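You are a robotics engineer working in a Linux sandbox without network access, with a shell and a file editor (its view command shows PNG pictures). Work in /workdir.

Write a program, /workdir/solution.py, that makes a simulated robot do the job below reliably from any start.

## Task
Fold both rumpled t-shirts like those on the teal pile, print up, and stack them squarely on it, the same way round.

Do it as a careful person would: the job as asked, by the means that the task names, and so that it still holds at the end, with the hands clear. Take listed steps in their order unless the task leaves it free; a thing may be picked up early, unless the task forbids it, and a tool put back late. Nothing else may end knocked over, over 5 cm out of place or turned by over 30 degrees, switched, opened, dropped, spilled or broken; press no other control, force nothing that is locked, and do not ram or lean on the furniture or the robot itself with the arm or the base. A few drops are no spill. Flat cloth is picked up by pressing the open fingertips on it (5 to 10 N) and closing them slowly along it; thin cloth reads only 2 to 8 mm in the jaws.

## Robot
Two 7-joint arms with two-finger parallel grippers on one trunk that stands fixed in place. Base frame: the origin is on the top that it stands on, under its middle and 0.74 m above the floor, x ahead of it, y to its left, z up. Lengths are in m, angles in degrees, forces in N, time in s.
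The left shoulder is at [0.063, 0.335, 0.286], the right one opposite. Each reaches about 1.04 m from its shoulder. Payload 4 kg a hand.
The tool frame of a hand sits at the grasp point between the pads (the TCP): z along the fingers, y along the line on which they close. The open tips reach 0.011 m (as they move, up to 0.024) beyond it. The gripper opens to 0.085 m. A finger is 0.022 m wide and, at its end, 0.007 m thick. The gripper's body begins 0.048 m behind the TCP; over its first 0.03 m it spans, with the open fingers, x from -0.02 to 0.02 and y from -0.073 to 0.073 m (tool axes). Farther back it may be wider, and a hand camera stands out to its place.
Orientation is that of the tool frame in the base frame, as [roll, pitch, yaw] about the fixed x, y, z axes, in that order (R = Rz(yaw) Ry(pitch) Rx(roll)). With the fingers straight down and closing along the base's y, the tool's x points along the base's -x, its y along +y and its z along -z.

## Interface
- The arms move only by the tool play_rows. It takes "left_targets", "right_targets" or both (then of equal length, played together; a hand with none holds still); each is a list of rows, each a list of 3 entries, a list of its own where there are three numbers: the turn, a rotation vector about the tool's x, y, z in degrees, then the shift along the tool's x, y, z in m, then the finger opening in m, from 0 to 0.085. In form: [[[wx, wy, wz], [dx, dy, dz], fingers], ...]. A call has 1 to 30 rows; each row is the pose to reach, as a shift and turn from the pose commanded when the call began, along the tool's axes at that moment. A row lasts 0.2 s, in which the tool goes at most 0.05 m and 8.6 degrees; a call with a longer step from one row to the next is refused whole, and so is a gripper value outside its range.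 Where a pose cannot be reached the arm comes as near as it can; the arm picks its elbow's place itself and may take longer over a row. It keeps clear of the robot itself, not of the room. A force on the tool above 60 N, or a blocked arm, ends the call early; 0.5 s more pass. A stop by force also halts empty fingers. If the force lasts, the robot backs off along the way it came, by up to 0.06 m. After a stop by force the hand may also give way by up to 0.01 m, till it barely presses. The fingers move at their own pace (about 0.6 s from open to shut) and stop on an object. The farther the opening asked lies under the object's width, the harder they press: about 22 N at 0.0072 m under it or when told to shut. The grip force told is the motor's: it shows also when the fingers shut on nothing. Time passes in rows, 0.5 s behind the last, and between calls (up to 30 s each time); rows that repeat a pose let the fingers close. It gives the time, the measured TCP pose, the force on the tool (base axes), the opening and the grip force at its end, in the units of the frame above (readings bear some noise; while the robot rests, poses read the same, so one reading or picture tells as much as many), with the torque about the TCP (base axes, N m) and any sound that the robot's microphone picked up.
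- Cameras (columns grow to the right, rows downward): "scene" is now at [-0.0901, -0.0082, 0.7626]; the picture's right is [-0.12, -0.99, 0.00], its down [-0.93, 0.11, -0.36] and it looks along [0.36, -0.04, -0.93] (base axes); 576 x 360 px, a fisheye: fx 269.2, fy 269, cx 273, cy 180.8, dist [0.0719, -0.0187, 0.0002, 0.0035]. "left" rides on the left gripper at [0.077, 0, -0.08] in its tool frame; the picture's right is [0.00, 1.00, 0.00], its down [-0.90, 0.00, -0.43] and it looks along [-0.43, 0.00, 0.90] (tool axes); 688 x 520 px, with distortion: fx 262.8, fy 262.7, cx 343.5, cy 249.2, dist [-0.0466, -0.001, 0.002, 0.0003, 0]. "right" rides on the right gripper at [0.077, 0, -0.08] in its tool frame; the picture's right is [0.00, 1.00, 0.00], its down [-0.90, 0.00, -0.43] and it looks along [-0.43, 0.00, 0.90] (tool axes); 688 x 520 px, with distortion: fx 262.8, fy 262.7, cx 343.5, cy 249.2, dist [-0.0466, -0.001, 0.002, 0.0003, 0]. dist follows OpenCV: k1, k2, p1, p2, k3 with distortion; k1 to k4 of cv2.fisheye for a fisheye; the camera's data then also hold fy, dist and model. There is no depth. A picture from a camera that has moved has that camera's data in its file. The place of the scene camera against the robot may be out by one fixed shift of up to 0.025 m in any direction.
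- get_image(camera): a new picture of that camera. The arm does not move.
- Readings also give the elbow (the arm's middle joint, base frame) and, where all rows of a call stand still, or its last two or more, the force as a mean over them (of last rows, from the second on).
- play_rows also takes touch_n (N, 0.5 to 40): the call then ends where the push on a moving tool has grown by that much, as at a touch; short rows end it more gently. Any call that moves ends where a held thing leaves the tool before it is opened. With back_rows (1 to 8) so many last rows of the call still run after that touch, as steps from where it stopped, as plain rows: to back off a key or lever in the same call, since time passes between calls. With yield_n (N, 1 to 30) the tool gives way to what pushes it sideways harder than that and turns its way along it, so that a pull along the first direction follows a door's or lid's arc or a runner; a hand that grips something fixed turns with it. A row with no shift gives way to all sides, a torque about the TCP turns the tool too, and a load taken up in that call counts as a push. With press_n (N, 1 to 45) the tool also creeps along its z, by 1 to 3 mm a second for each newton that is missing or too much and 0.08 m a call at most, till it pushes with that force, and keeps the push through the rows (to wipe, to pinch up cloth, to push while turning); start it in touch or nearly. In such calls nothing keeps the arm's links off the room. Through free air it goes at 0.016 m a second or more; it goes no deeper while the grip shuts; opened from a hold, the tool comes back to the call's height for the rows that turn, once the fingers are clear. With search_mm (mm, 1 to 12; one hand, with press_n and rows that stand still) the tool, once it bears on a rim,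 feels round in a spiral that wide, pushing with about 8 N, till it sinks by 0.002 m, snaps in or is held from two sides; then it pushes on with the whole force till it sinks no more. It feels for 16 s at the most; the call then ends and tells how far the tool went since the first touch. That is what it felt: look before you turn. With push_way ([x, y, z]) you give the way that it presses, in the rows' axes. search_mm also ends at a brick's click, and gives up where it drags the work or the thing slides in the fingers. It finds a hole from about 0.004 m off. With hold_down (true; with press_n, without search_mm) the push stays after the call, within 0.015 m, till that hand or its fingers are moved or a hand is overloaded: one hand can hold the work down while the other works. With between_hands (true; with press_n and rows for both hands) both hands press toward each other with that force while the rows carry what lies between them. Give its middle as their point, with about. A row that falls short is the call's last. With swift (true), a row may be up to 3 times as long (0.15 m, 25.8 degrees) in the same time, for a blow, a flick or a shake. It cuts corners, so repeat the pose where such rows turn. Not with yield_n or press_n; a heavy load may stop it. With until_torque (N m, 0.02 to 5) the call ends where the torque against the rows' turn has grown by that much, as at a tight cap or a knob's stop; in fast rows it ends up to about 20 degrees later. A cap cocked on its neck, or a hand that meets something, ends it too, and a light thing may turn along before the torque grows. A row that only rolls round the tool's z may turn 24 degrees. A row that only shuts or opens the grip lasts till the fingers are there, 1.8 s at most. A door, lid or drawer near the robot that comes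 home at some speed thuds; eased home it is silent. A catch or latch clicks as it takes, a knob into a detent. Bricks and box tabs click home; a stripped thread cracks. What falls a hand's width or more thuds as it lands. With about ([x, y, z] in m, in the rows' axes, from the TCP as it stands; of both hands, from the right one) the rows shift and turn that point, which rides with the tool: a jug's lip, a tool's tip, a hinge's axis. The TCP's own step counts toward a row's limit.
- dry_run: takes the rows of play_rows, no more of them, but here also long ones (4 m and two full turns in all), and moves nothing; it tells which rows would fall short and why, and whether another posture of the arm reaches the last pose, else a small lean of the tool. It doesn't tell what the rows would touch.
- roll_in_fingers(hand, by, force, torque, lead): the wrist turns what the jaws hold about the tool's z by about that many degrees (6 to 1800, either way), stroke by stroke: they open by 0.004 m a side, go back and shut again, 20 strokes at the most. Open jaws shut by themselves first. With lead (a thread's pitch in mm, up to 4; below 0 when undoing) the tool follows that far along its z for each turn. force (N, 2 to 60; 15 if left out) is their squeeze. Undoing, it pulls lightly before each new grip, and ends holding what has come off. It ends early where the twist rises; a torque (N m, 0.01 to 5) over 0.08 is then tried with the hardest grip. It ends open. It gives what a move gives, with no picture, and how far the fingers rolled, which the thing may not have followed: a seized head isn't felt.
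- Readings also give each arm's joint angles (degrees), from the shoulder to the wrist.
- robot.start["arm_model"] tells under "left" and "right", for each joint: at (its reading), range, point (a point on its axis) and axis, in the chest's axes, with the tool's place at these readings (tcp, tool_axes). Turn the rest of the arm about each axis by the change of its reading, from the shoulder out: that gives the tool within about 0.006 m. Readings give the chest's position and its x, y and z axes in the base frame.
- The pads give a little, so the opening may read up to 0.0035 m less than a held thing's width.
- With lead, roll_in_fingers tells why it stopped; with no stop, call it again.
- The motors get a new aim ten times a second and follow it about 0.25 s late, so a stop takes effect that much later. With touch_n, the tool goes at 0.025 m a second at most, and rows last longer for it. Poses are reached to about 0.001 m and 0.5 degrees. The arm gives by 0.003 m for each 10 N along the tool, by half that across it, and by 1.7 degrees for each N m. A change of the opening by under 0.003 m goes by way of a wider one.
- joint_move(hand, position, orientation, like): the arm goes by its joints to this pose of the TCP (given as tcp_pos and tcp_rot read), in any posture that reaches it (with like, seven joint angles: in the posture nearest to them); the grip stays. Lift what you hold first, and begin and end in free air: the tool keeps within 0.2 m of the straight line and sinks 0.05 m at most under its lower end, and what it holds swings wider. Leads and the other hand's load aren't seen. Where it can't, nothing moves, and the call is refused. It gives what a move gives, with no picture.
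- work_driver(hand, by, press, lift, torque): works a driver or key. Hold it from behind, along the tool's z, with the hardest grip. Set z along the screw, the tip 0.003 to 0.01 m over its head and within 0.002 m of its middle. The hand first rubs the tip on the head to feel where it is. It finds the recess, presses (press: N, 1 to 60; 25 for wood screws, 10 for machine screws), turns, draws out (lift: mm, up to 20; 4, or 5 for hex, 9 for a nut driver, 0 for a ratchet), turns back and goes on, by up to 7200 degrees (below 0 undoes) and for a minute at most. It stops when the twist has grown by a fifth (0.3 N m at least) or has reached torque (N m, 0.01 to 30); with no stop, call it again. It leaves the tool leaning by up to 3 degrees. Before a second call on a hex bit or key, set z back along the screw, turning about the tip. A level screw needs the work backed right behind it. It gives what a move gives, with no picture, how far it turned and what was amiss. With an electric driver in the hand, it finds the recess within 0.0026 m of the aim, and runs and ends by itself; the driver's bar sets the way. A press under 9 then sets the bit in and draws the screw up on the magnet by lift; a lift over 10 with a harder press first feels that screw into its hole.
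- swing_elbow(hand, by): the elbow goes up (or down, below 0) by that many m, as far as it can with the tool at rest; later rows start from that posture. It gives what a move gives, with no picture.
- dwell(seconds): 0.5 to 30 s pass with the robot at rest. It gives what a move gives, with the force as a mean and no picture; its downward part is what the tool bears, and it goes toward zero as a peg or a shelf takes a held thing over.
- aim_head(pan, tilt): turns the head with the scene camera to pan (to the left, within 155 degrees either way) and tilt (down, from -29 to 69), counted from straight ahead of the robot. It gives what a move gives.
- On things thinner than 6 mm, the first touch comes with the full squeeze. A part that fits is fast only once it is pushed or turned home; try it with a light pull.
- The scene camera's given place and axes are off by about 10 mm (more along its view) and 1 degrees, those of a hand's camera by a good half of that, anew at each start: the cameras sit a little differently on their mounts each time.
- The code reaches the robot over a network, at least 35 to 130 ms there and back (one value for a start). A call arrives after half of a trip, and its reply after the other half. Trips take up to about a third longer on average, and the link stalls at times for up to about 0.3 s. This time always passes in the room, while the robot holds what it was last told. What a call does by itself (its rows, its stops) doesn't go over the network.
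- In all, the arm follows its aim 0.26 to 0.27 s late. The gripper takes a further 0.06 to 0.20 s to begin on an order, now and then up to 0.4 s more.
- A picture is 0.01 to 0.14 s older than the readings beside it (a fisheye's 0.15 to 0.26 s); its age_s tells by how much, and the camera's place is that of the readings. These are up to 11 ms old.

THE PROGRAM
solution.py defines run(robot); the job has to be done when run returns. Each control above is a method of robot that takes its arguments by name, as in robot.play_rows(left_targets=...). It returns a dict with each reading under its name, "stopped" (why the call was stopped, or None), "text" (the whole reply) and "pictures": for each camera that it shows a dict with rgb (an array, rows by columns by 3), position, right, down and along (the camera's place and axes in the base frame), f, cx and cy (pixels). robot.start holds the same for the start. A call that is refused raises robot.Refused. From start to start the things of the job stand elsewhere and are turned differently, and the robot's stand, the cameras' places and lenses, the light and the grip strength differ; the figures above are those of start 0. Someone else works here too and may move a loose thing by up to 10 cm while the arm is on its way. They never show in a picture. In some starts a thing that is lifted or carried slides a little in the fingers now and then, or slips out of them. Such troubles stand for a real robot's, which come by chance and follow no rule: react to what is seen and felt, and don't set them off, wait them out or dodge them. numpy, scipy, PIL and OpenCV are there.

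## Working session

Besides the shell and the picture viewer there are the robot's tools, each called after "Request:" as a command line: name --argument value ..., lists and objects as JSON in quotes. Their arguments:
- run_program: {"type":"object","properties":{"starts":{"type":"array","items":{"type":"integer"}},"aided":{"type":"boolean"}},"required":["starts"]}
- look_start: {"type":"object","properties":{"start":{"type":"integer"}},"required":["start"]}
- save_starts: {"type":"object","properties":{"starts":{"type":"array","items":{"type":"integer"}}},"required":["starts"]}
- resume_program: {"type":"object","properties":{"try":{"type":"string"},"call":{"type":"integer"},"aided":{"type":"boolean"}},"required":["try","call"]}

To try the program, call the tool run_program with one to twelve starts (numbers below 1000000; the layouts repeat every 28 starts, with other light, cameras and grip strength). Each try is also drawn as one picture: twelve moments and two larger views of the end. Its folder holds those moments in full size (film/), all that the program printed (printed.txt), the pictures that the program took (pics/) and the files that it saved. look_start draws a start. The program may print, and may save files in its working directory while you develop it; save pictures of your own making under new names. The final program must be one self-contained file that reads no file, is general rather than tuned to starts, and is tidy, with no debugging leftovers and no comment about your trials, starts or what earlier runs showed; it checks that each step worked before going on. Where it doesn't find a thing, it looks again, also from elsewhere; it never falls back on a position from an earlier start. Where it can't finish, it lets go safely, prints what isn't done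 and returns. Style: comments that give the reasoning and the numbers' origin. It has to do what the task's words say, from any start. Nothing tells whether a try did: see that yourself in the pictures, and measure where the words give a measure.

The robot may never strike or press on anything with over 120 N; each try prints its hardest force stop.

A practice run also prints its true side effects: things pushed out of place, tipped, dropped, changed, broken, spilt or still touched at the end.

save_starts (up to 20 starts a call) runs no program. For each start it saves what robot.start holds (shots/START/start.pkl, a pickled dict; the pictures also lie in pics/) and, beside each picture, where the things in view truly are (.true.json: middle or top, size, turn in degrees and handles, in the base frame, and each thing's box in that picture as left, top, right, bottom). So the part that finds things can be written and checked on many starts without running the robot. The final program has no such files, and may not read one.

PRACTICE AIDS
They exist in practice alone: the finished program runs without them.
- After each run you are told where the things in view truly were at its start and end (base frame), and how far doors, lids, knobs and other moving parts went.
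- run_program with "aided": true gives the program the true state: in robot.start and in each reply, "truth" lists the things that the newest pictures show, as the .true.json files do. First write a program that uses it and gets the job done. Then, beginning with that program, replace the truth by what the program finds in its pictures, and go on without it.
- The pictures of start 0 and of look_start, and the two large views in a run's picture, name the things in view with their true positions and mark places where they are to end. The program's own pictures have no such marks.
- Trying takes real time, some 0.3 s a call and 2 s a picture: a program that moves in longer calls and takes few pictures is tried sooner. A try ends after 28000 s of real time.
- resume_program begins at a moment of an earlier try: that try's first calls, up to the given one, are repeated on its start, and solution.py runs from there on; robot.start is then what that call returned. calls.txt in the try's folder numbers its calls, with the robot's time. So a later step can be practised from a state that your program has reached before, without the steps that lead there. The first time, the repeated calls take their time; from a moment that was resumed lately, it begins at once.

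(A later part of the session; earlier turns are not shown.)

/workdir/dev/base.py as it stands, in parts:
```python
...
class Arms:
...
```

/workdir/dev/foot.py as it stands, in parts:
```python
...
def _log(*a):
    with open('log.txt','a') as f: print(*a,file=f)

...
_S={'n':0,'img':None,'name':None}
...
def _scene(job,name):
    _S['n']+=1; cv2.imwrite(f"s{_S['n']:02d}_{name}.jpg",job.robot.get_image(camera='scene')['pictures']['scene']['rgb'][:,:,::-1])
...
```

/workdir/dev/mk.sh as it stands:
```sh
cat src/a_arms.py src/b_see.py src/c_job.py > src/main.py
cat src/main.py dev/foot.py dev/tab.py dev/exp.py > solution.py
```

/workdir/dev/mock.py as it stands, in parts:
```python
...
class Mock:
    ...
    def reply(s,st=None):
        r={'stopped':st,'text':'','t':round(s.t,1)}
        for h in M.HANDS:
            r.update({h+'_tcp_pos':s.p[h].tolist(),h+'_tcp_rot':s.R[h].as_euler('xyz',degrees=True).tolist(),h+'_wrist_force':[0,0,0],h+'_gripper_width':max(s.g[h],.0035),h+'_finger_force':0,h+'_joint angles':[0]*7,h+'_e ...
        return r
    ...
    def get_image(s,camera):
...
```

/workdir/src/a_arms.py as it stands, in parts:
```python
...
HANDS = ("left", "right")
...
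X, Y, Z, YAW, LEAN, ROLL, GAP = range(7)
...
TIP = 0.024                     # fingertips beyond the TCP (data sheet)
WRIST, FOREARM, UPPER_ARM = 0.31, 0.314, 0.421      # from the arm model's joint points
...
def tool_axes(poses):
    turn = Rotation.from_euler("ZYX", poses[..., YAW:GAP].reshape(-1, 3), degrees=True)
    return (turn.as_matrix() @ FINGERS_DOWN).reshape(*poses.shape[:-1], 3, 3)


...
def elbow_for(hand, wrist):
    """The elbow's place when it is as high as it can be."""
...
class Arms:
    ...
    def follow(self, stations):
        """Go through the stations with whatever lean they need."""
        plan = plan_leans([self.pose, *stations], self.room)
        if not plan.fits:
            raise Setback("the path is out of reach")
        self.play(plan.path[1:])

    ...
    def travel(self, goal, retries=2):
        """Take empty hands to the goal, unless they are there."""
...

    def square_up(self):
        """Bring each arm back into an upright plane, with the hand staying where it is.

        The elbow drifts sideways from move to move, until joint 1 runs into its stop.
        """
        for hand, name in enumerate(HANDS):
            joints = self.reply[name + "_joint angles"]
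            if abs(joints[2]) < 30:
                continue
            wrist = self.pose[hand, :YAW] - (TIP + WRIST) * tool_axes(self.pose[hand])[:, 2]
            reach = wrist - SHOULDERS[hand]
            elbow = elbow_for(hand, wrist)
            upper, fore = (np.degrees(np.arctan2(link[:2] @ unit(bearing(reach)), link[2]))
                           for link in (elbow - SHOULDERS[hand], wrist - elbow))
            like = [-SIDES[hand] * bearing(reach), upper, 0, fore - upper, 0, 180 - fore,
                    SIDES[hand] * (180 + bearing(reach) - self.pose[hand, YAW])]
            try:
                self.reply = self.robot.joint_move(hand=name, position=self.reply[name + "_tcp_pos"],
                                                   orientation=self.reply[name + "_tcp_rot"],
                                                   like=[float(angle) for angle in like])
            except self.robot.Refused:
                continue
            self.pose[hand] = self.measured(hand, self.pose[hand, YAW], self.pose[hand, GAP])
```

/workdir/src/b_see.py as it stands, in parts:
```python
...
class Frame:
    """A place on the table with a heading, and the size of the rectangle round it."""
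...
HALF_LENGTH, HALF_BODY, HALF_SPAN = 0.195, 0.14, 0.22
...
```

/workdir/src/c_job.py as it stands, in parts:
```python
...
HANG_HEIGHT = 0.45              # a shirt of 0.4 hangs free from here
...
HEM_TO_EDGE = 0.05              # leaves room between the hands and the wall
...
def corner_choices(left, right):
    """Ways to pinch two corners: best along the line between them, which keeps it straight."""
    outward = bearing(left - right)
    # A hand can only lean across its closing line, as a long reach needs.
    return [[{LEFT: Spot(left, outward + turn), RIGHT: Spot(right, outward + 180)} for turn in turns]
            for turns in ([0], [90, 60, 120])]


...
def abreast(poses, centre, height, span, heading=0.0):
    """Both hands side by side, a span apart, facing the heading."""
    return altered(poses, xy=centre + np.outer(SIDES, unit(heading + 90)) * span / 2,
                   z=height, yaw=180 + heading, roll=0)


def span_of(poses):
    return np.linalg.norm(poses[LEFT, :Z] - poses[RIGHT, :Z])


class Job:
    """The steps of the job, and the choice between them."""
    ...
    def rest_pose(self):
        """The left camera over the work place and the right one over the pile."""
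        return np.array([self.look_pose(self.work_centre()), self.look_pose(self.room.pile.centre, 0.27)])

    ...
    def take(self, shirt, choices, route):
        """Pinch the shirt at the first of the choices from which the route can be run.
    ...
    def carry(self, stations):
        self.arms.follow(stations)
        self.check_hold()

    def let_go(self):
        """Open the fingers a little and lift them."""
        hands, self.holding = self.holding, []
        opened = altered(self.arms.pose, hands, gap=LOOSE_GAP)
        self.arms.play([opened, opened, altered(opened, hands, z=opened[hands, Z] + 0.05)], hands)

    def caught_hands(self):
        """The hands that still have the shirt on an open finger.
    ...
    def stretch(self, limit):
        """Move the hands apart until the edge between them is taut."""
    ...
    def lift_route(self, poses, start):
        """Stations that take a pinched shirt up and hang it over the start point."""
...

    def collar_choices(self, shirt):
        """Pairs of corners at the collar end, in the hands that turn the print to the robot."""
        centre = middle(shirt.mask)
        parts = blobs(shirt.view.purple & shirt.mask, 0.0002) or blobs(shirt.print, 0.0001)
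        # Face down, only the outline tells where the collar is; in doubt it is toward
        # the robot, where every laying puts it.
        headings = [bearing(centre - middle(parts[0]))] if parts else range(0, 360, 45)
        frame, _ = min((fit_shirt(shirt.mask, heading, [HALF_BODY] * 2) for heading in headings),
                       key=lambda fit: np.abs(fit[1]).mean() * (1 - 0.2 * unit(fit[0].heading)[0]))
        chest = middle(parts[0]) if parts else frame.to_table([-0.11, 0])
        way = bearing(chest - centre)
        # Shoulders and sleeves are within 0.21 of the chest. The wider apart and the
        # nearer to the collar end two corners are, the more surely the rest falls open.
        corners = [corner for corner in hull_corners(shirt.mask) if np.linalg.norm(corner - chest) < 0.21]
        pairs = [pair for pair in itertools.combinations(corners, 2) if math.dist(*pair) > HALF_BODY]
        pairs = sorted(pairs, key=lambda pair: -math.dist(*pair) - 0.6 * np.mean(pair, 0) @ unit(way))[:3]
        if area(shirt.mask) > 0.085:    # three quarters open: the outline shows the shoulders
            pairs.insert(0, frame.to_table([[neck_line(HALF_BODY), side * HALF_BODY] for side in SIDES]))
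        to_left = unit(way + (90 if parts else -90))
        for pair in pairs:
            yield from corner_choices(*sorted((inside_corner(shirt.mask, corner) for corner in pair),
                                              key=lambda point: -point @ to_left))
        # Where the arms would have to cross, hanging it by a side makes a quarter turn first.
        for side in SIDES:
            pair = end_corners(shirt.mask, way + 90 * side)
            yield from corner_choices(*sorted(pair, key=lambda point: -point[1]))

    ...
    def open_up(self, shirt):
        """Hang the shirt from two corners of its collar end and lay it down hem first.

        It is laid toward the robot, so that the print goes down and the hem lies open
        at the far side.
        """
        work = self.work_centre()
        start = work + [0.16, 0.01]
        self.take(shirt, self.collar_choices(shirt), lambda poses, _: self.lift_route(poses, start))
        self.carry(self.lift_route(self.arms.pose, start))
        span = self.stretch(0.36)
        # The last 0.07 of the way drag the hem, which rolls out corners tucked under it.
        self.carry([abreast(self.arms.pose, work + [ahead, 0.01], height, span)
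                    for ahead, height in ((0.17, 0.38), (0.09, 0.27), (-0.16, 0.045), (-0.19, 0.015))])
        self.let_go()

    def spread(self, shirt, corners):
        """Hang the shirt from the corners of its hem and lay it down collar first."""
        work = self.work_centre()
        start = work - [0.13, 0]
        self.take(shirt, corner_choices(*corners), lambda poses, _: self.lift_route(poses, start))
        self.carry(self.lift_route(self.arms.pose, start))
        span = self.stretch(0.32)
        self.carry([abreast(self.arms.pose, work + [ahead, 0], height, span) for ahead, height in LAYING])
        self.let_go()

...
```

View /tmp/a.png

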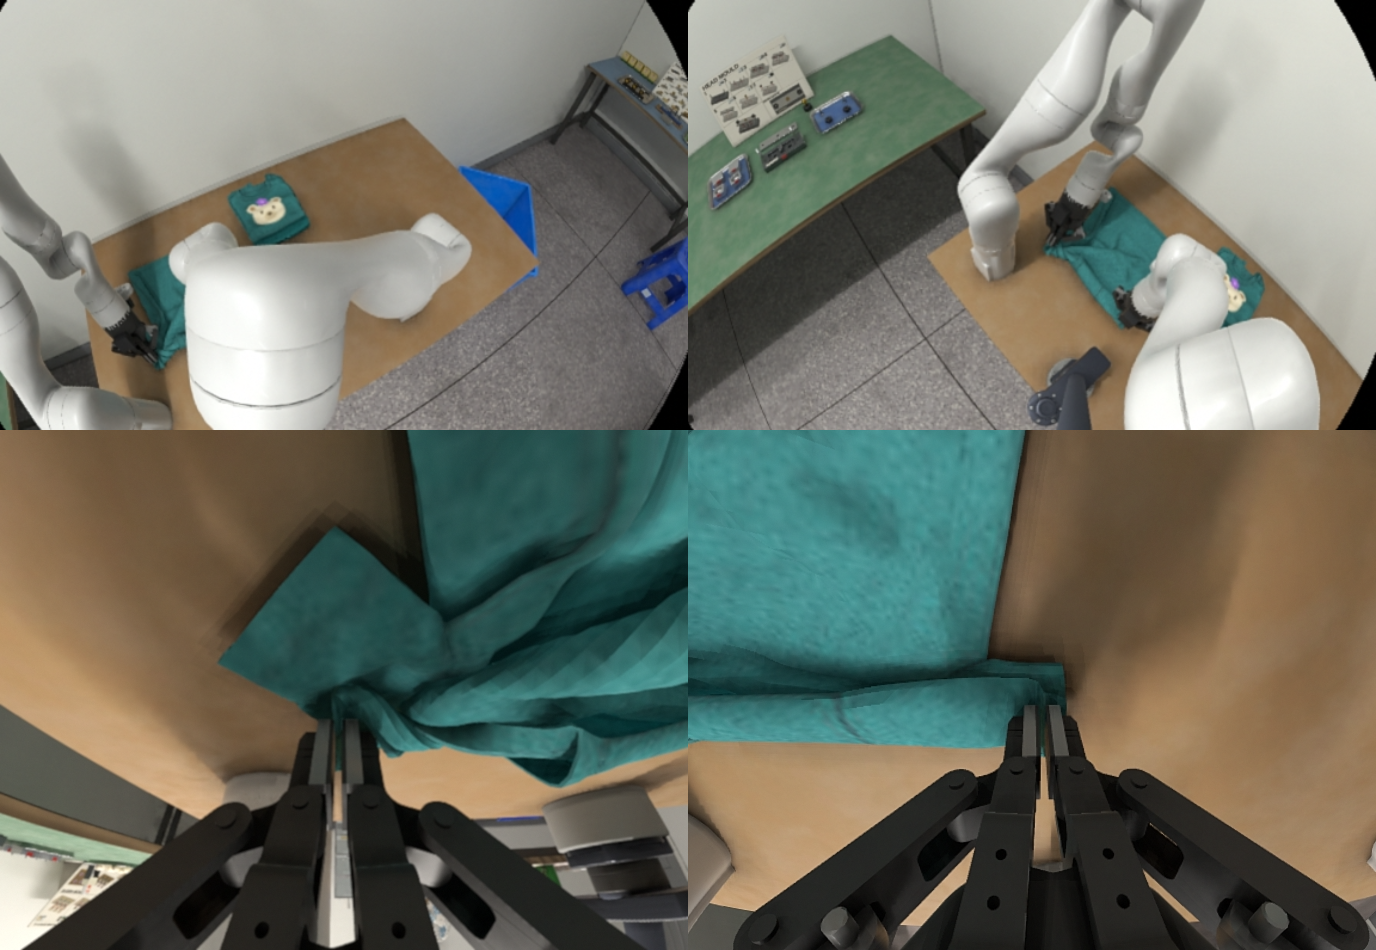

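```bash
cd /workdir; sed -n 118,130p runs/030_start91/calls.txt; grep -h "^STEP" runs/025_start54/log.txt | tail -1; grep -l . runs/*start7/log.txt runs/*start5/log.txt runs/*start33/log.txt; sed -n 800,830p src/c_job.py; cat > dev/exp.py <<'E'
DEV={}
def setup(robot): pass
def _run(robot):
    job=Job(robot); room=job.room; arms=job.arms
    room.far_edge=0.63; room.pile_top=0.062; room.pile=Frame(np.array([0.443,-0.146]),0,0.2,0.17); job.top=room.pile
    _log(robot.start['text']); _log(np.round(arms.pose,3))
    start=arms.pose[:,:2].mean(0); work=start-[0.16,0.01]; room.far_edge=work[0]+HEM_TO_EDGE+HALF_LENGTH
    _log('work',work,'span',span_of(arms.pose))
    for span in (0.25,0.23,0.21,0.19,0.17):
        try:
            arms.follow([abreast(arms.pose,start,HANG_HEIGHT,span)])
            _log('SPAN',span)
            arms.follow([abreast(arms.pose, work + [ahead, 0.01], height, span) for ahead, height in ((0.17, 0.38), (0.09, 0.27), (-0.16, 0.045), (-0.19, 0.015))])
        except Setback as s: _log('SETBACK',s)
        _log('elbow',arms.reply['right_elbow']); _scene(job,'lay')
E
sh dev/mk.sh
```

```text
118 227.9 s joint_move
119 227.9 s get_image
120 233.8 s play_rows
121 233.9 s get_image
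122 235.4 s play_rows
123 237.8 s play_rows
124 245.4 s play_rows
125 247.1 s play_rows
126 249.1 s play_rows
127 253.8 s play_rows
128 253.8 s get_image
129 253.9 s get_image
130 253.9 s get_image
STEP foldedss v25_foldedss.png call=210 t=480.2 area=0.031 print=0.0069 STATE=[[[0.00238, 0.00059, -0.00233, -0.00795, 0.00874, -0.0062], [0.00664, -1e-05, -0.00479, -0.00268, 0.00069, -0.00755]], 0.628, 0.0532, [0.4419, -0.1489, 0.5525, 0.1852, 0.1677], [0.4513, -0.1494, -2.3584, 0.189, 0.1825], 1]
runs/007_start7/log.txt
runs/017_start7/log.txt
runs/014_start5/log.txt
runs/015_start5/log.txt
runs/024_start33/log.txt
def run(robot):
    """Do the job; whatever is left undone is printed."""
    job = Job(robot)
    try:
        job.survey()
        for _ in range(2):
            job.do_shirt()
            job.check_top()
    except (Stuck, Setback, robot.Refused) as reason:
        job.faults.append(f"the work ended with {job.stacked} of 2 shirts on the pile, because {reason}")
        with contextlib.suppress(robot.Refused):
            job.put_down()
    for fault in dict.fromkeys(job.faults):
        print(f"Not done: {fault}.")
```

Request:
resume_program --try "029_start91" --call 125

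```text
start 91: the program ran to its end; ended at 285 s after 15 calls; force stops 0; side effects: cub shirt is still touched; picture: runs/031_start91/film.png
truly, at the start (base frame, m): teal t-shirt middle [0.232, 0.163, 0.009]; teal t-shirt middle [0.197, -0.535, 0.009]; folded teal t-shirt middle [0.443, -0.146, 0.03], turned -89.0 degrees; folded teal t-shirt middle [0.45, -0.152, 0.01], turned -91.0 degrees
truly, at the end (base frame, m): teal t-shirt middle [0.444, -0.136, 0.055]; teal t-shirt middle [0.389, 0.06, 0.018]; folded teal t-shirt middle [0.442, -0.146, 0.03], turned -89.0 degrees; folded teal t-shirt middle [0.449, -0.152, 0.01], turned -91.0 degrees
```

```bash
cd /workdir; cp /tmp/final_029.py solution.py; cat runs/031_start91/log.txt
```

```text
t: 247.1
left_tcp_pos: [0.5436, 0.2577, 0.4718]
left_tcp_rot: [-179.9, -5.2, 0.1]
left_wrist_force: [0.3, 0.0, 0.6]
left_torque: [0.0, -0.02, -0.07]
left_gripper_width: 0.0034
left_finger_force: 36.9
left_joint angles: [19.4, 23.4, 21.0, 47.3, -8.3, 105.3, -3.0]
left_elbow: [0.2207, 0.2764, 0.67]
right_tcp_pos: [0.5381, 0.0395, 0.4688]
right_tcp_rot: [180.0, -20.1, -0.1]
right_wrist_force: [-0.2, 0.9, -0.1]
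right_torque: [0.0, 0.0, -0.03]
right_gripper_width: 0.0029
right_finger_force: 36.7
right_joint angles: [-119.0, -43.3, -100.3, 31.1, -46.4, 105.3, -19.8]
right_elbow: [0.1895, -0.0661, 0.5862]
left joints allow a turn about the tool's z of: [190.0, -190.0]
right joints allow a turn about the tool's z of: [160.0, -200.0]
chest position: [-0.0001, 0.0, 0.2861]
chest axes: [[1.0, 0.0, 0.0], [0.0, 1.0, 0.0], [0.0, 0.0, 1.0]]
head pan, tilt: [-28.5, 56.8]
[[ 5.460e-01  2.580e-01  4.480e-01  1.801e+02  5.200e+00 -1.000e-01
   3.000e-03]
 [ 5.460e-01  3.900e-02  4.460e-01  1.799e+02  2.010e+01  0.000e+00
   3.000e-03]]
work [0.38605396 0.13854814] span 0.21839603989567372
 #1 t=248.4 real=929  |l1 [0.546 0.274 0.474] F[-0.5 -0.5 0.8] w=2.2 g=0 j[17 24 21 47 -9 106 -1] |r1 [0.538 0.023 0.473] F[0.3 -2.1 0.1] w=3.8 g=6 j[-119 -42 -102 34 -43 104 -18]
SPAN 0.25
 #2 t=252.9 real=992  |l17 [0.204 0.275 0.041] F[-0.6 -0.4 0.0] w=2.2 g=0 j[19 32 9 142 -18 28 8] |r17 [0.194 0.023 0.042] F[0.7 0.5 -0.4] w=3.8 g=5 j[-77 -47 -124 118 -55 47 -13]
elbow [-0.0256, -0.0319, 0.5711]
 #4 t=256.5 real=1040  |l14 [0.544 0.264 0.474] F[0.2 1.1 -0.2] w=2.2 g=0 j[19 24 22 46 -9 106 -2] |r14 [0.539 0.034 0.472] F[-0.7 0.4 -0.9] w=3.8 g=5 j[-122 -40 -114 30 -35 104 -22]
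SPAN 0.23
 #5 t=260.6 real=1088  |l17 [0.204 0.265 0.034] F[-0.6 0.2 -0.8] w=2.2 g=0 j[21 33 9 142 -21 26 7] |r17 [0.196 0.033 0.039] F[0.1 0.3 -1.1] w=3.8 g=5 j[-77 -48 -124 116 -56 48 -14]
elbow [-0.0272, -0.0273, 0.5602]
 #7 t=264.0 real=1130  |l14 [0.543 0.252 0.476] F[0.3 0.4 -0.9] w=2.2 g=0 j[20 24 23 46 -10 107 -3] |r14 [0.539 0.043 0.471] F[-0.8 0.1 0.2] w=3.8 g=4 j[-122 -42 -112 29 -38 104 -23]
SPAN 0.21
 #8 t=268.2 real=1173  |l17 [0.204 0.252 0.04] F[-0.1 0.3 -0.5] w=2.2 g=0 j[24 32 9 141 -22 28 6] |r17 [0.196 0.042 0.037] F[0.1 0.3 0.3] w=3.8 g=4 j[-78 -48 -126 115 -55 48 -16]
elbow [-0.0223, -0.0234, 0.5642]
 #10 t=271.8 real=1205  |l14 [0.543 0.24 0.476] F[-0.7 -0.2 0.4] w=2.2 g=0 j[24 25 27 45 -11 107 -3] |r14 [0.538 0.055 0.47] F[0.3 -0.1 -1.0] w=3.8 g=4 j[-114 -40 -112 36 -31 96 -24]
SPAN 0.19
 #11 t=276.0 real=1241  |l17 [0.203 0.246 0.037] F[0.9 0.0 0.2] w=2.2 g=0 j[28 33 13 141 -26 28 10] |r17 [0.194 0.051 0.04] F[-0.9 -0.4 0.7] w=3.8 g=5 j[-78 -48 -127 113 -53 48 -18]
elbow [-0.021, -0.0267, 0.5668]
 #13 t=280.4 real=1272  |l14 [0.547 0.231 0.472] F[0.5 -0.7 0.5] w=2.2 g=0 j[25 26 29 44 -13 108 -3] |r14 [0.534 0.064 0.473] F[0.0 -0.1 -0.7] w=3.8 g=4 j[-114 -40 -112 35 -32 97 -25]
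SPAN 0.17
 #14 t=284.7 real=1302  |l17 [0.207 0.233 0.036] F[0.2 0.1 -0.4] w=2.2 g=0 j[32 33 14 140 -29 30 9] |r17 [0.196 0.063 0.038] F[0.6 0.4 0.9] w=3.8 g=4 j[-78 -49 -128 111 -53 48 -20]
elbow [-0.0209, -0.0192, 0.5624]
```

```bash
cd /workdir; sed -n 108,146p runs/029_start89/calls.txt | tr '\n' ';'; cat > dev/exp.py <<'E'
DEV={}
def setup(robot): pass
def _run(robot):
    job=Job(robot); room=job.room; arms=job.arms
    arms.pose[:,GAP]=0
    room.far_edge=0.63; room.pile_top=0.062; room.pile=Frame(np.array([0.443,-0.146]),0,0.2,0.17); job.top=room.pile
    start=arms.pose[:,:2].mean(0); work=start-[0.16,0.01]; room.far_edge=work[0]+HEM_TO_EDGE+HALF_LENGTH
    def el(tag):
        for h in (0,1):
            wrist=arms.pose[h,:YAW]-(TIP+WRIST)*tool_axes(arms.pose[h])[:,2]
            _log(tag,h,'elbow',arms.reply[HANDS[h]+'_elbow'],'ideal',np.round(elbow_for(h,wrist),3),'rot',arms.reply[HANDS[h]+'_tcp_rot'])
    el('before')
    arms.reply=robot.swing_elbow(hand='right',by=0.1); el('after'); _scene(job,'swung')
    span=job.stretch(0.36)
    arms.follow([abreast(arms.pose, work + [ahead, 0.01], height, span) for ahead, height in ((0.17, 0.38), (0.09, 0.27), (-0.16, 0.045), (-0.19, 0.015))])
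    el('laid'); _scene(job,'lay')
    job.holding=[0,1]; job.let_go(); _log(job.caught_hands()); el('caught')
    arms.travel(job.rest_pose()); el('rest'); arms.square_up(); el('sq')
E
sh dev/mk.sh
```

```text
108 230.9 s get_image;109 233.9 s play_rows;110 239.1 s joint_move;111 239.1 s get_image;112 240.7 s play_rows;113 240.7 s get_image;114 244.2 s play_rows;115 244.2 s get_image;116 245.6 s play_rows;117 248.0 s play_rows;118 251.3 s play_rows;119 255.0 s play_rows;120 259.4 s play_rows;121 261.2 s play_rows;122 265.2 s play_rows;123 265.3 s get_image;124 265.6 s get_image;125 268.6 s play_rows;126 268.6 s get_image;127 277.8 s play_rows;128 281.9 s play_rows;129 285.0 s joint_move;130 285.1 s get_image;131 293.9 s play_rows;132 294.8 s play_rows;133 297.8 s play_rows;134 301.5 s play_rows;135 305.9 s play_rows;136 307.9 s play_rows;137 310.4 s play_rows;138 313.4 s play_rows;139 316.7 s joint_move;140 316.8 s get_image;141 323.8 s play_rows;142 324.9 s play_rows;143 327.2 s play_rows;144 330.7 s play_rows;145 331.8 s play_rows;146 335.9 s play_rows;
```

Request:
resume_program --try "029_start91" --call 125

```text
start 91: the program ran to its end; ended at 272 s after 11 calls; force stops 0; side effects: none; picture: runs/032_start91/film.png
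truly, at the start (base frame, m): teal t-shirt middle [0.232, 0.163, 0.009]; teal t-shirt middle [0.197, -0.535, 0.009]; folded teal t-shirt middle [0.443, -0.146, 0.03], turned -89.0 degrees; folded teal t-shirt middle [0.45, -0.152, 0.01], turned -91.0 degrees
truly, at the end (base frame, m): teal t-shirt middle [0.444, -0.136, 0.055]; teal t-shirt middle [0.284, 0.168, 0.009]; folded teal t-shirt middle [0.442, -0.146, 0.03], turned -89.0 degrees; folded teal t-shirt middle [0.449, -0.152, 0.01], turned -91.0 degrees
```

```bash
cd /workdir; cp /tmp/final_029.py solution.py; cat runs/032_start91/log.txt
```

```text
before 0 elbow [0.2207, 0.2764, 0.67] ideal [0.224 0.307 0.674] rot [-179.9, -5.2, 0.1]
before 1 elbow [0.1895, -0.0661, 0.5862] ideal [ 0.23  -0.165  0.633] rot [180.0, -20.1, -0.1]
 #1 t=249.7 real=48 hand=right by=0.1 |l0 [0.544 0.258 0.472] F[0.1 0.0 -0.1] w=3.4 g=37 j[19 23 21 47 -8 105 -3] |r0 [0.538 0.039 0.468] F[0.5 -1.8 -0.1] w=2.9 g=37 j[-127 -36 -144 32 -12 99 -30]
     !! right hand out of reach, approached as far as the arm can: row 1
after 0 elbow [0.2207, 0.2764, 0.67] ideal [0.224 0.307 0.674] rot [-179.8, -5.2, 0.1]
after 1 elbow [0.1974, -0.1214, 0.623] ideal [ 0.23  -0.165  0.633] rot [180.0, -20.1, -0.1]
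 #3 t=251.7 real=64 touch_n=1.5 |l15 [0.543 0.283 0.473] F[-0.2 -1.6 -0.7] w=3.4 g=37 j[17 23 21 48 -8 105 0] |r15 [0.538 0.015 0.47] F[0.8 0.7 -0.6] w=2.9 g=37 j[-126 -33 -142 38 -11 96 -27]
     !! stopped in row 7 (right hand): the force on the tool changed by as much as was asked; the commanded pose now lies on the row's line, as far along as the tool got
SPAN 0.262
 #4 t=256.5 real=112  |l17 [0.205 0.28 0.04] F[-0.7 -0.5 2.2] w=3.4 g=37 j[18 35 10 138 -17 33 8] |r17 [0.195 0.018 0.041] F[-0.2 1.0 0.1] w=2.9 g=37 j[-97 -36 -154 119 -30 31 -36]
laid 0 elbow [0.2925, 0.264, 0.6294] ideal [0.301 0.287 0.63 ] rot [-180.0, 24.8, 0.1]
laid 1 elbow [0.0713, -0.0767, 0.6228] ideal [ 0.148 -0.11   0.632] rot [179.8, 0.2, -0.1]
 #6 t=258.5 real=124  |l4 [0.204 0.279 0.087] F[-1.4 0.4 -0.8] w=35.0 g=0 j[20 26 13 136 -12 44 4] |r4 [0.196 0.016 0.09] F[0.2 -0.6 -0.4] w=35.0 g=0 j[-93 -30 -150 117 -24 39 -41]
 #7 t=261.2 real=128  |l10 [0.247 0.238 0.446] F[-0.4 -0.2 0.4] w=35.0 g=0 j[32 -17 2 95 3 98 -30] |r10 [0.25 0.04 0.445] F[-0.6 -0.3 -0.7] w=35.0 g=0 j[-91 -16 -141 65 -6 99 -52]
[]
caught 0 elbow [-0.0426, 0.3976, 0.6878] ideal [-0.042  0.399  0.689] rot [-180.0, -4.9, 0.2]
caught 1 elbow [0.0451, -0.2104, 0.6891] ideal [ 0.101 -0.245  0.696] rot [179.8, -4.8, 0.2]
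 #10 t=264.1 real=130  |l7 [0.333 0.138 0.443] F[0.2 -0.1 -0.2] w=85.3 g=0 j[34 0 -4 82 3 94 -37] |r7 [0.39 -0.144 0.295] F[0.3 0.1 -0.2] w=85.2 g=0 j[-112 -12 -132 99 -8 69 -18]
rest 0 elbow [0.0648, 0.3324, 0.7074] ideal [0.065 0.334 0.707] rot [-179.9, -5.0, -0.1]
rest 1 elbow [0.0804, -0.2416, 0.6939] ideal [ 0.112 -0.304  0.703] rot [180.0, -4.7, 0.0]
 #11 t=272.0 real=134 hand=right position=[0.3903, -0.1442, 0.2954] orientation=[180.0, -4.7, 0.0] like=[32.13443216855225, 7.88721816919853, 0.0, 100.73879993833812, 0.0, 71.37398189246335, -32.13443216855225] |l0 [0.333 0.138 0.443] F[-0.2 -0.7 -0.1] w=85.3 g=0 j[34 0 -4 82 3 94 -37] |r0 [0.39 -0.144 0.296] F[0.3 -0.3 -0.8] w=85.2 g=0 j[27 8 -4 100 3 68 -33]
sq 0 elbow [0.0648, 0.3324, 0.7074] ideal [0.065 0.334 0.707] rot [-179.9, -5.0, -0.1]
sq 1 elbow [0.1132, -0.3068, 0.7021] ideal [ 0.112 -0.304  0.703] rot [-179.7, -4.7, 0.0]
```

```bash
cd /workdir; python3 - <<'E'
import re
p='src/a_arms.py'; s=open(p).read()
old='''    def square_up(self):
'''
new='''    def wrist(self, hand):
        return self.pose[hand, :YAW] - (TIP + WRIST) * tool_axes(self.pose[hand])[:, 2]

    def raise_elbows(self):
        """Swing sunken elbows up again, which the hands can bear with cloth in them.

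        A hand that passes close in front of its shoulder leaves the elbow leaning back,
        from where it would go on toward the head.
        """
        for hand, name in enumerate(HANDS):
            sunk = elbow_for(hand, self.wrist(hand))[Z] - self.reply[name + "_elbow"][Z]
            if sunk > 0.02:     # about 0.07 beside the place that the plans allow for
                with contextlib.suppress(self.robot.Refused):
                    self.reply = self.robot.swing_elbow(hand=name, by=float(sunk))

    def square_up(self):
'''
assert s.count(old)==1; s=s.replace(old,new)
old='''            wrist = self.pose[hand, :YAW] - (TIP + WRIST) * tool_axes(self.pose[hand])[:, 2]
            reach'''
assert s.count(old)==1; s=s.replace(old,'''            wrist = self.wrist(hand)
            reach''')
open(p,'w').write(s)
p='src/c_job.py'; s=open(p).read()
old='''        start = work + [0.16, 0.01]
        self.take(shirt, self.collar_choices(shirt), lambda poses, _: self.lift_route(poses, start))
        self.carry(self.lift_route(self.arms.pose, start))
        span = self.stretch(0.36)
'''
assert s.count(old)==1; s=s.replace(old,'''        span = self.hang(shirt, self.collar_choices(shirt), work + [0.16, 0.01], widest=0.36)
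''')
old='''        start = work - [0.13, 0]
        self.take(shirt, corner_choices(*corners), lambda poses, _: self.lift_route(poses, start))
        self.carry(self.lift_route(self.arms.pose, start))
        span = self.stretch(0.32)
'''
assert s.count(old)==1; s=s.replace(old,'''        span = self.hang(shirt, corner_choices(*corners), work - [0.13, 0], widest=0.32)
''')
old='''    def collar_choices(self, shirt):
'''
s=s.replace(old,'''    def hang(self, shirt, choices, start, widest):
        """Hang the shirt taut from both hands over the start point; returns their span."""
        self.take(shirt, choices, lambda poses, _: self.lift_route(poses, start))
        self.carry(self.lift_route(self.arms.pose, start))
        self.arms.raise_elbows()
        return self.stretch(widest)

'''+old)
open(p,'w').write(s)
E
cat dev/mock.py; grep -n -B6 -A6 "fell short" runs/026_start78/log.txt | cut -c1-330; grep -c "out of reach\|keep clear\|itself" runs/02[456]*/log.txt
```

```text
import os,sys,pickle,cv2,numpy as np,json,time
sys.path[:0]=['dev','src']
import main as M, tab
from scipy.spatial.transform import Rotation as R
from scipy import ndimage as ndi
BROWN=np.array([150,108,68.])
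def sprite(pic,at,z=0.005,cut=None):
    v=M.View(pic,np.zeros(6),z); bl=M.blobs(v.cloth,0.015); m=min(bl,key=lambda b:np.linalg.norm(M.middle(b)-at))
    rgb=v.rgb*(BROWN/np.median(v.rgb[v.table],0)); return np.dstack([rgb,m*255.]).astype('f4')
def P(r,i): return pickle.load(open(f'runs/{r}/pics.pkl','rb'))[i][1]
def load():
    S={}
    S['A']=sprite(P('013_start1',0),[.23,.15]); S['B']=sprite(P('013_start1',1),[.21,-.56])
    S['open']=sprite(P('008_start8',0),[.3,.11]); S['flat']=sprite(P('008_start8',2),[.35,.11])
    S['one side']=sprite(P('009_start8',0),[.35,.11]); S['strip']=sprite(P('010_start8',0),[.35,.11])
    S['pile']=sprite(pickle.load(open('shots/0/start.pkl','rb'))['pictures']['left'],[.44,-.2],0.035)
    S['strip'][...,3]*=abs(M.MAP[...,1]-.109)<.087
    base=S['flat'].copy(); col=np.median(base[base[...,3]>0],0); loc=M.MAP-[.356,.109]
    def sleeve(im,side):
        poly=np.array([[-.15,.12],[-.085,.23],[-.02,.195],[-.04,.13]])*[1,side]+[.356,.109]
        m=np.zeros(im.shape[:2],'u1'); cv2.fillPoly(m,[((poly-M.MAP_ORIGIN)/M.CELL)[:,::-1].round().astype('i4')],1); im[m>0]=col; return im
    S['flat'][...,3]*=abs(loc[...,1])<.17; S['half']=sleeve(S['flat'].copy(),-1); S['full']=sleeve(S['half'].copy(),1)
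    return S
class Mock:
    class Refused(Exception): pass
    def __init__(s,i,S):
        s.i=i; s.S=S; s.start=pickle.load(open(f'shots/{i}/start.pkl','rb')); s.t=0; s.rows=0
        th=json.load(open(f'shots/{i}/pics/000_scene.true.json'))['things']
        s.pile=np.array(max((t for t in th if 'folded' in t['name']),key=lambda t:t['centre'][2])['centre'][:2]); s.off=s.pile-[.443,-.196]
        s.p={h:np.array(s.start[h+'_tcp_pos']) for h in M.HANDS}; s.R={h:R.from_euler('xyz',s.start[h+'_tcp_rot'],degrees=True) for h in M.HANDS}; s.g={h:.085 for h in M.HANDS}
        s.things={}
        for k,n in enumerate('AB'):
            a1,x1,y1=tab.TAB[1][1][k]; a,x,y=tab.TAB[i][1][k]; s.things[n]=(n,np.array([x1,y1]),a-a1,np.array([x,y]),0.005)
        s.things['pile']=('pile',M.middle(S['pile'][...,3]>0),0,s.pile,0.038)
        rng=np.random.default_rng(i); s.err={h:rng.normal(size=6)*([.003]*3+[.006]*3) for h in M.HANDS}
        c=s.start['pictures']['left']; K=np.array([[c['f'],0,c['cx']],[0,c['fy'],c['cy']],[0,0,1.]]); s.c=c
        uv=np.moveaxis(np.indices((520,688))[::-1],0,-1).astype('f4').reshape(-1,1,2)
        s.rays=np.dstack([cv2.undistortPoints(uv,K,np.array(c['dist'])).reshape(520,688,2),np.ones((520,688))]).astype('f4')
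    def reply(s,st=None):
        r={'stopped':st,'text':'','t':round(s.t,1)}
        for h in M.HANDS:
            r.update({h+'_tcp_pos':s.p[h].tolist(),h+'_tcp_rot':s.R[h].as_euler('xyz',degrees=True).tolist(),h+'_wrist_force':[0,0,0],h+'_gripper_width':max(s.g[h],.0035),h+'_finger_force':0,h+'_joint angles':[0]*7,h+'_elbow':[0,0,0]})
        return r
    def play_rows(s,**k):
        st=None
        for h in M.HANDS:
            rows=k.get(h+'_targets')
            if not rows: continue
            assert 1<=len(rows)<=30
            if 'touch_n' in k: rows=rows[:4]; st='touch'
            p0,R0=s.p[h],s.R[h]
            for w,d,g in rows:
                p,Q=p0+R0.apply(d),R0*R.from_rotvec(w,degrees=True)
                assert np.linalg.norm(p-s.p[h])<=0.05,np.linalg.norm(p-s.p[h]); assert np.degrees((Q*s.R[h].inv()).magnitude())<=8.6; assert 0<=g<=.085
                s.p[h],s.R[h],s.g[h]=p,Q,g
            n=len(rows)
        s.t+=0.2*n+0.6
        return s.reply(st)
    def joint_move(s,**k): return s.reply()
    def get_image(s,camera):
        A=s.R[camera].as_matrix(); C=A@np.array([[0,1,0],[-.9023,0,-.431],[-.431,0,.9023]]).T
        pic=dict(s.c,position=s.p[camera]+A@[.077,0,-.08],right=C[:,0],down=C[:,1],along=C[:,2])
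        pos,ax=M.camera_pose(pic,s.err[camera]); d=s.rays@ax.T.astype('f4'); d[...,2]=np.minimum(d[...,2],-1e-3)
        hit=lambda z:(pos[:2]+d[...,:2]*((z-pos[2])/d[...,2:])).astype('f4')
        G=hit(0)-s.off; im=np.where(((G[...,0]<.63)&(G[...,0]>-.08)&(G[...,1]<.41)&(G[...,1]>-.82))[...,None],BROWN,[150,150,145.])
        for n,c0,a,c,z in sorted(s.things.values(),key=lambda t:t[4]):
            L=((hit(z)-c)@np.array([M.unit(a),M.unit(a+90)]).T+c0-M.MAP_ORIGIN)/M.CELL
            w=cv2.remap(s.S[n],L[...,1].astype('f4'),L[...,0].astype('f4'),cv2.INTER_LINEAR); al=w[...,3:]/255; im=im*(1-al)+w[...,:3]*al
        pic['rgb']=im.clip(0,255).astype('u1'); s.t+=.1
        return dict(s.reply(),pictures={camera:pic})
def trial(i,S,verbose=False):
    r=Mock(i,S); out=[]; st={'k':'A'}
    J=type('J',(M.Job,),{})
    def next_step(s,shirt,pr):
        t0=time.process_time(); t1=r.t; st['side']=0
        new=M.Job.next_step(s,shirt,pr); k=st['k']; w=s.work_centre(); name=new.stage
        if name=='stacked': del r.things[k]; st['k']='B'; r.things['pile']=r.things['pile'][:4]+(s.room.pile_top-.005,)
        elif name=='folded': r.things[k]=('pile',r.things['pile'][1],0,w+[.1,0],0.01)
        elif new.sides_in: name='side'; r.things[k]=('strip' if r.things[k][0]=='one side' else 'one side',np.array([.356,.109]),0,w,.005)
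        elif name=='drawn': name=f"air{st['side']}"; r.things[k]=('full' if st['side']<0 else 'half',np.array([.356,.109]),0,w+[0,.08*(st['side']>0)],.005)
        elif name=='rumpled': pass
        else: r.things[k]=(name,np.array([.356,.109]),0,w+([-.02,0] if name=='open' else 0),.005)
        out.append(f'{name}:{r.t-t1:.0f}s/{time.process_time()-t0:.1f}'); return new
    def draw_side(s,sh,f,side,hung): st['side']=side; M.Job.draw_side(s,sh,f,side,hung or bool(os.environ.get('HUNG')))
    J.draw_side=draw_side
    def pinch(s,down,hands):
        if verbose: print('   ',np.round(down[hands][:,[0,1,3,4,5]],3).tolist())
        M.Job.pinch(s,down,hands)
    J.next_step=next_step; J.pinch=pinch
    j=J(r)
    try:
        j.survey(); out.append(f'survey {r.t:.0f}s e={np.round(1000*(j.room.pile.centre-r.pile),1)} top={j.room.pile_top:.3f} edge={j.room.far_edge:.3f} {j.top.length:.3f}x{j.top.width:.3f} h={j.top.heading:.1f}')
        j.do_shirt(); j.check_top(); j.do_shirt(); j.check_top()
    except (M.Stuck,M.Setback) as e: out.append('FAIL '+str(e))
    print(i,f't={r.t:.0f}',*out,flush=True)
if __name__=='__main__':
    S=load()
    for i in eval(sys.argv[1]): trial(i,S,len(sys.argv)>2)
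112-PINCH flats [[0.313, 0.264, 178.496, 0.0, 0.0], [0.57, 0.185, 178.496, 15.0, 0.0]] w [3.8, 4.3]
113- #67 t=137.3 real=1124  |l10 [0.304 0.062 0.046] F[0.8 -0.2 0.1] w=3.8 g=6 j[60 32 13 125 -10 20 -38] |r10 [0.561 0.109 0.035] F[-0.2 0.4 1.3] w=4.0 g=5 j[56 58 21 69 -10 45 -42]
114-     !! left hand out of reach, approached as far as the arm can: row 10 (row 10: the arm would meet the other arm; short by 0.009 m and 0.0 degrees)
115- #68 t=139.3 real=1154  |l4 [0.304 0.064 0.095] F[0.7 0.4 -0.3] w=35.2 g=0 j[63 25 17 124 -7 30 -40] |r4 [0.562 0.11 0.086] F[-0.1 -0.6 1.0] w=35.2 g=0 j[56 54 22 67 -9 51 -42]
116- #69 t=140.3 real=1156  |l12 [0.304 0.063 0.14] F[-0.5 0.3 -0.3] w=35.2 g=0 j[65 19 19 120 -4 38 -43] |r12 [0.561 0.109 0.14] F[-0.7 0.1 -0.8] w=35.2 g=0 j[56 50 22 64 -8 57 -41]
117-     !! left hand out of reach, approached as far as the arm can: row 2 (row 2: the arm would meet the other arm; short by 0.003 m and 0.0 degrees)
118:PRINT Setback: an arm fell short of its goal.
119- #70 t=143.9 real=1159  |l11 [0.331 0.085 0.445] F[-0.6 -0.3 -0.6] w=85.4 g=0 j[63 5 20 77 2 95 -43] |r11 [0.388 -0.2 0.295] F[0.3 0.0 -0.4] w=85.2 g=0 j[43 4 22 105 0 67 -22]
120-PROGRESS Progress(stage='flat', drawings=0, sides_in=frozenset({1, -1}))
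121-STEP flatss v08_flatss.png call=71 t=143.9 area=0.056 print=0.0000 STATE=[[[0.00086, 0.00041, -0.00389, -0.00503, 0.00824, -0.00683], [0.00103, -0.00548, -0.00239, 0.00714, 0.00113, -0.00067]], 0.63, 0.0345, [0.4399, -0.2006, 1.2613, 0.1852, 0.1686], [0.4399, -0.2006, 1.2613, 0.1852, 0.1686], 0]
122-FIT [0.402, 0.073, -1.808, 0.375, 0.15] mean [0, 1, 0, 0] abs [1, 3, 1, 1]
123-FIT [0.393, 0.116, 7.119, 0.0, 0.0] mean [-32, -118, -8, -15] abs [32, 118, 9, 17]
124-FIT [0.39, 0.031, -11.97, 0.0, 0.0] mean [-12, -7, -42, -6] abs [13, 9, 42, 8]
runs/024_start21/log.txt:0
runs/024_start23/log.txt:0
runs/024_start25/log.txt:1
runs/024_start27/log.txt:0
runs/024_start33/log.txt:0
runs/024_start37/log.txt:0
runs/025_start30/log.txt:0
runs/025_start34/log.txt:0
runs/025_start40/log.txt:0
runs/025_start42/log.txt:0
runs/025_start43/log.txt:0
runs/025_start45/log.txt:0
runs/025_start52/log.txt:0
runs/025_start54/log.txt:0
runs/026_start2/log.txt:0
runs/026_start56/log.txt:0
runs/026_start57/log.txt:0
runs/026_start59/log.txt:0
runs/026_start6/log.txt:0
runs/026_start64/log.txt:0
runs/026_start67/log.txt:0
runs/026_start69/log.txt:0
runs/026_start72/log.txt:0
runs/026_start74/log.txt:0
runs/026_start76/log.txt:0
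runs/026_start78/log.txt:2
```

View /workdir/runs/029_start94/film.png

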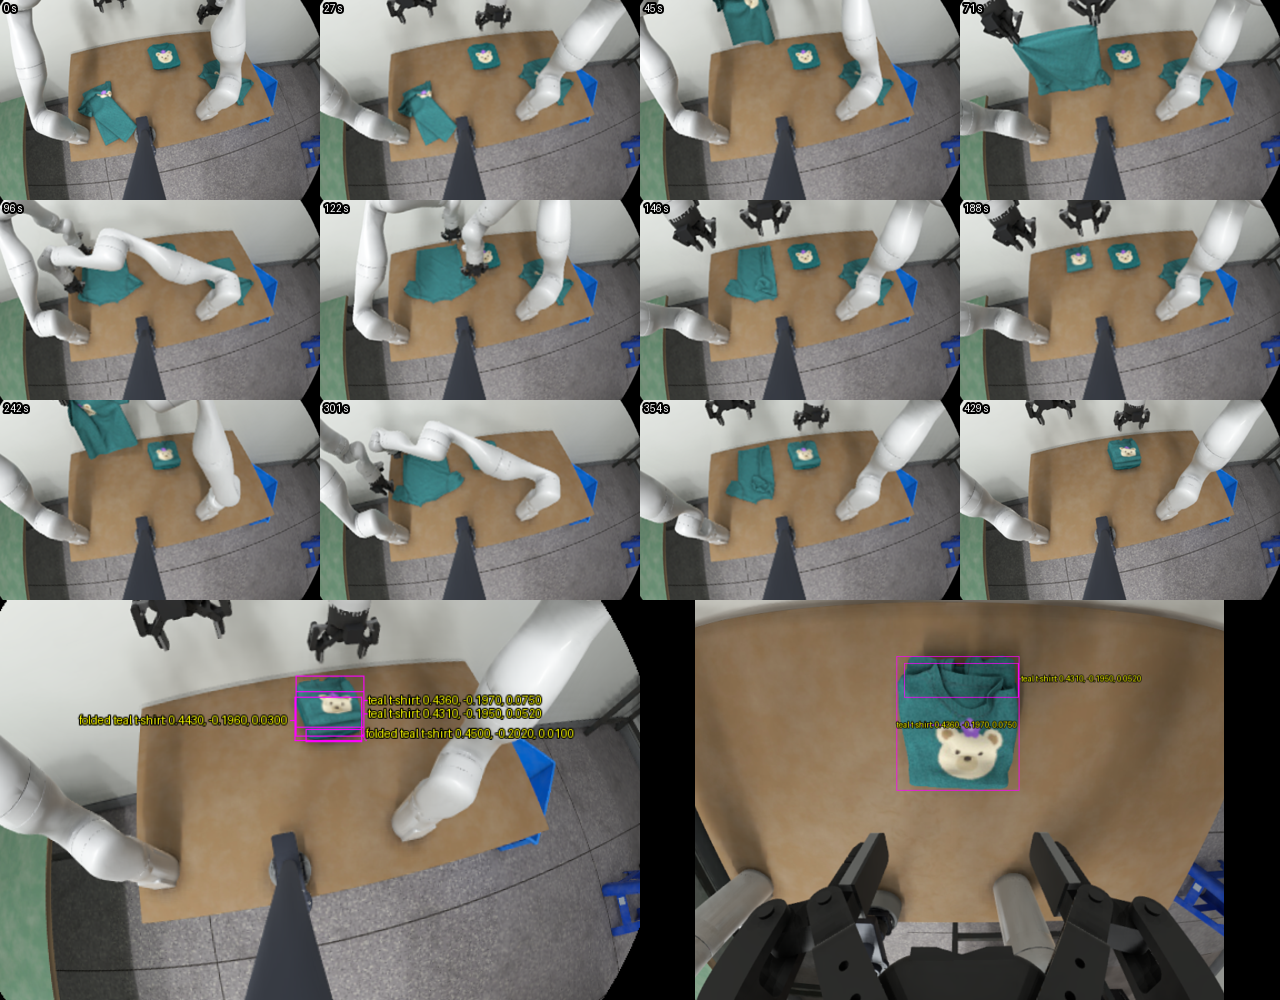

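View /workdir/runs/029_start89/film.png

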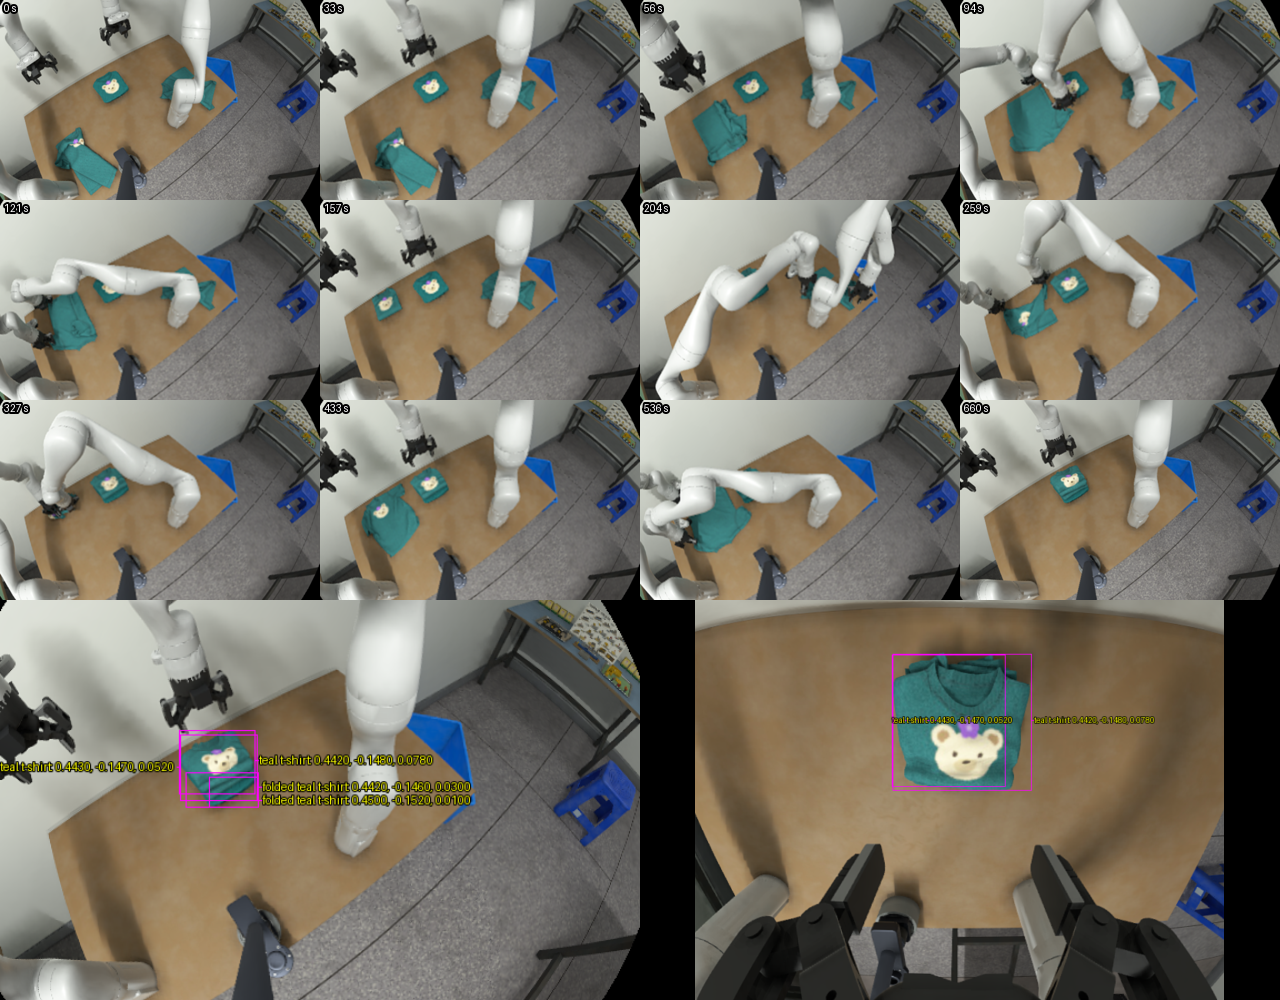

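```bash
cd /workdir; sed -i 's/^    def joint_move(s,\*\*k): return s.reply()/&\n    swing_elbow=joint_move/' dev/mock.py; cat > dev/exp.py <<'E'
DEV={'steps':60}
def setup(robot): pass
_play=Arms.play
def _p(s,*a,**k):
    try: return _play(s,*a,**k)
    except Setback as e:
        _log('AT SETBACK',s.reply['text']); _S['n']+=1
        for c in ('scene','left','right'): cv2.imwrite(f"s{_S['n']:02d}_{c}.jpg",s.robot.get_image(camera=c)['pictures'][c]['rgb'][:,:,::-1])
        raise
Arms.play=_p
E
sh dev/mk.sh; timeout 500 python3 dev/mock.py "[0,5]"
```

```text
0 t=325 survey 22s e=[-0.2  0.1] top=0.039 edge=0.628 0.186x0.173 h=2.0 open:17s/0.2 flat:17s/0.2 air1:10s/0.3 air-1:9s/0.3 side:11s/0.4 side:11s/0.3 folded:12s/0.3 stacked:14s/0.4 open:23s/0.3 flat:17s/0.2 air1:10s/0.3 air-1:9s/0.3 side:11s/0.3 side:11s/0.2 folded:11s/0.3 stacked:14s/0.4
5 t=321 survey 21s e=[-1.   0.8] top=0.040 edge=0.628 0.188x0.174 h=1.2 open:17s/0.2 flat:17s/0.2 air1:10s/0.3 air-1:9s/0.3 side:10s/0.3 side:11s/0.3 folded:12s/0.3 stacked:14s/0.4 open:23s/0.5 flat:17s/0.2 air1:10s/0.3 air-1:9s/0.3 side:11s/0.3 side:11s/0.3 folded:12s/0.3 stacked:14s/0.4
```

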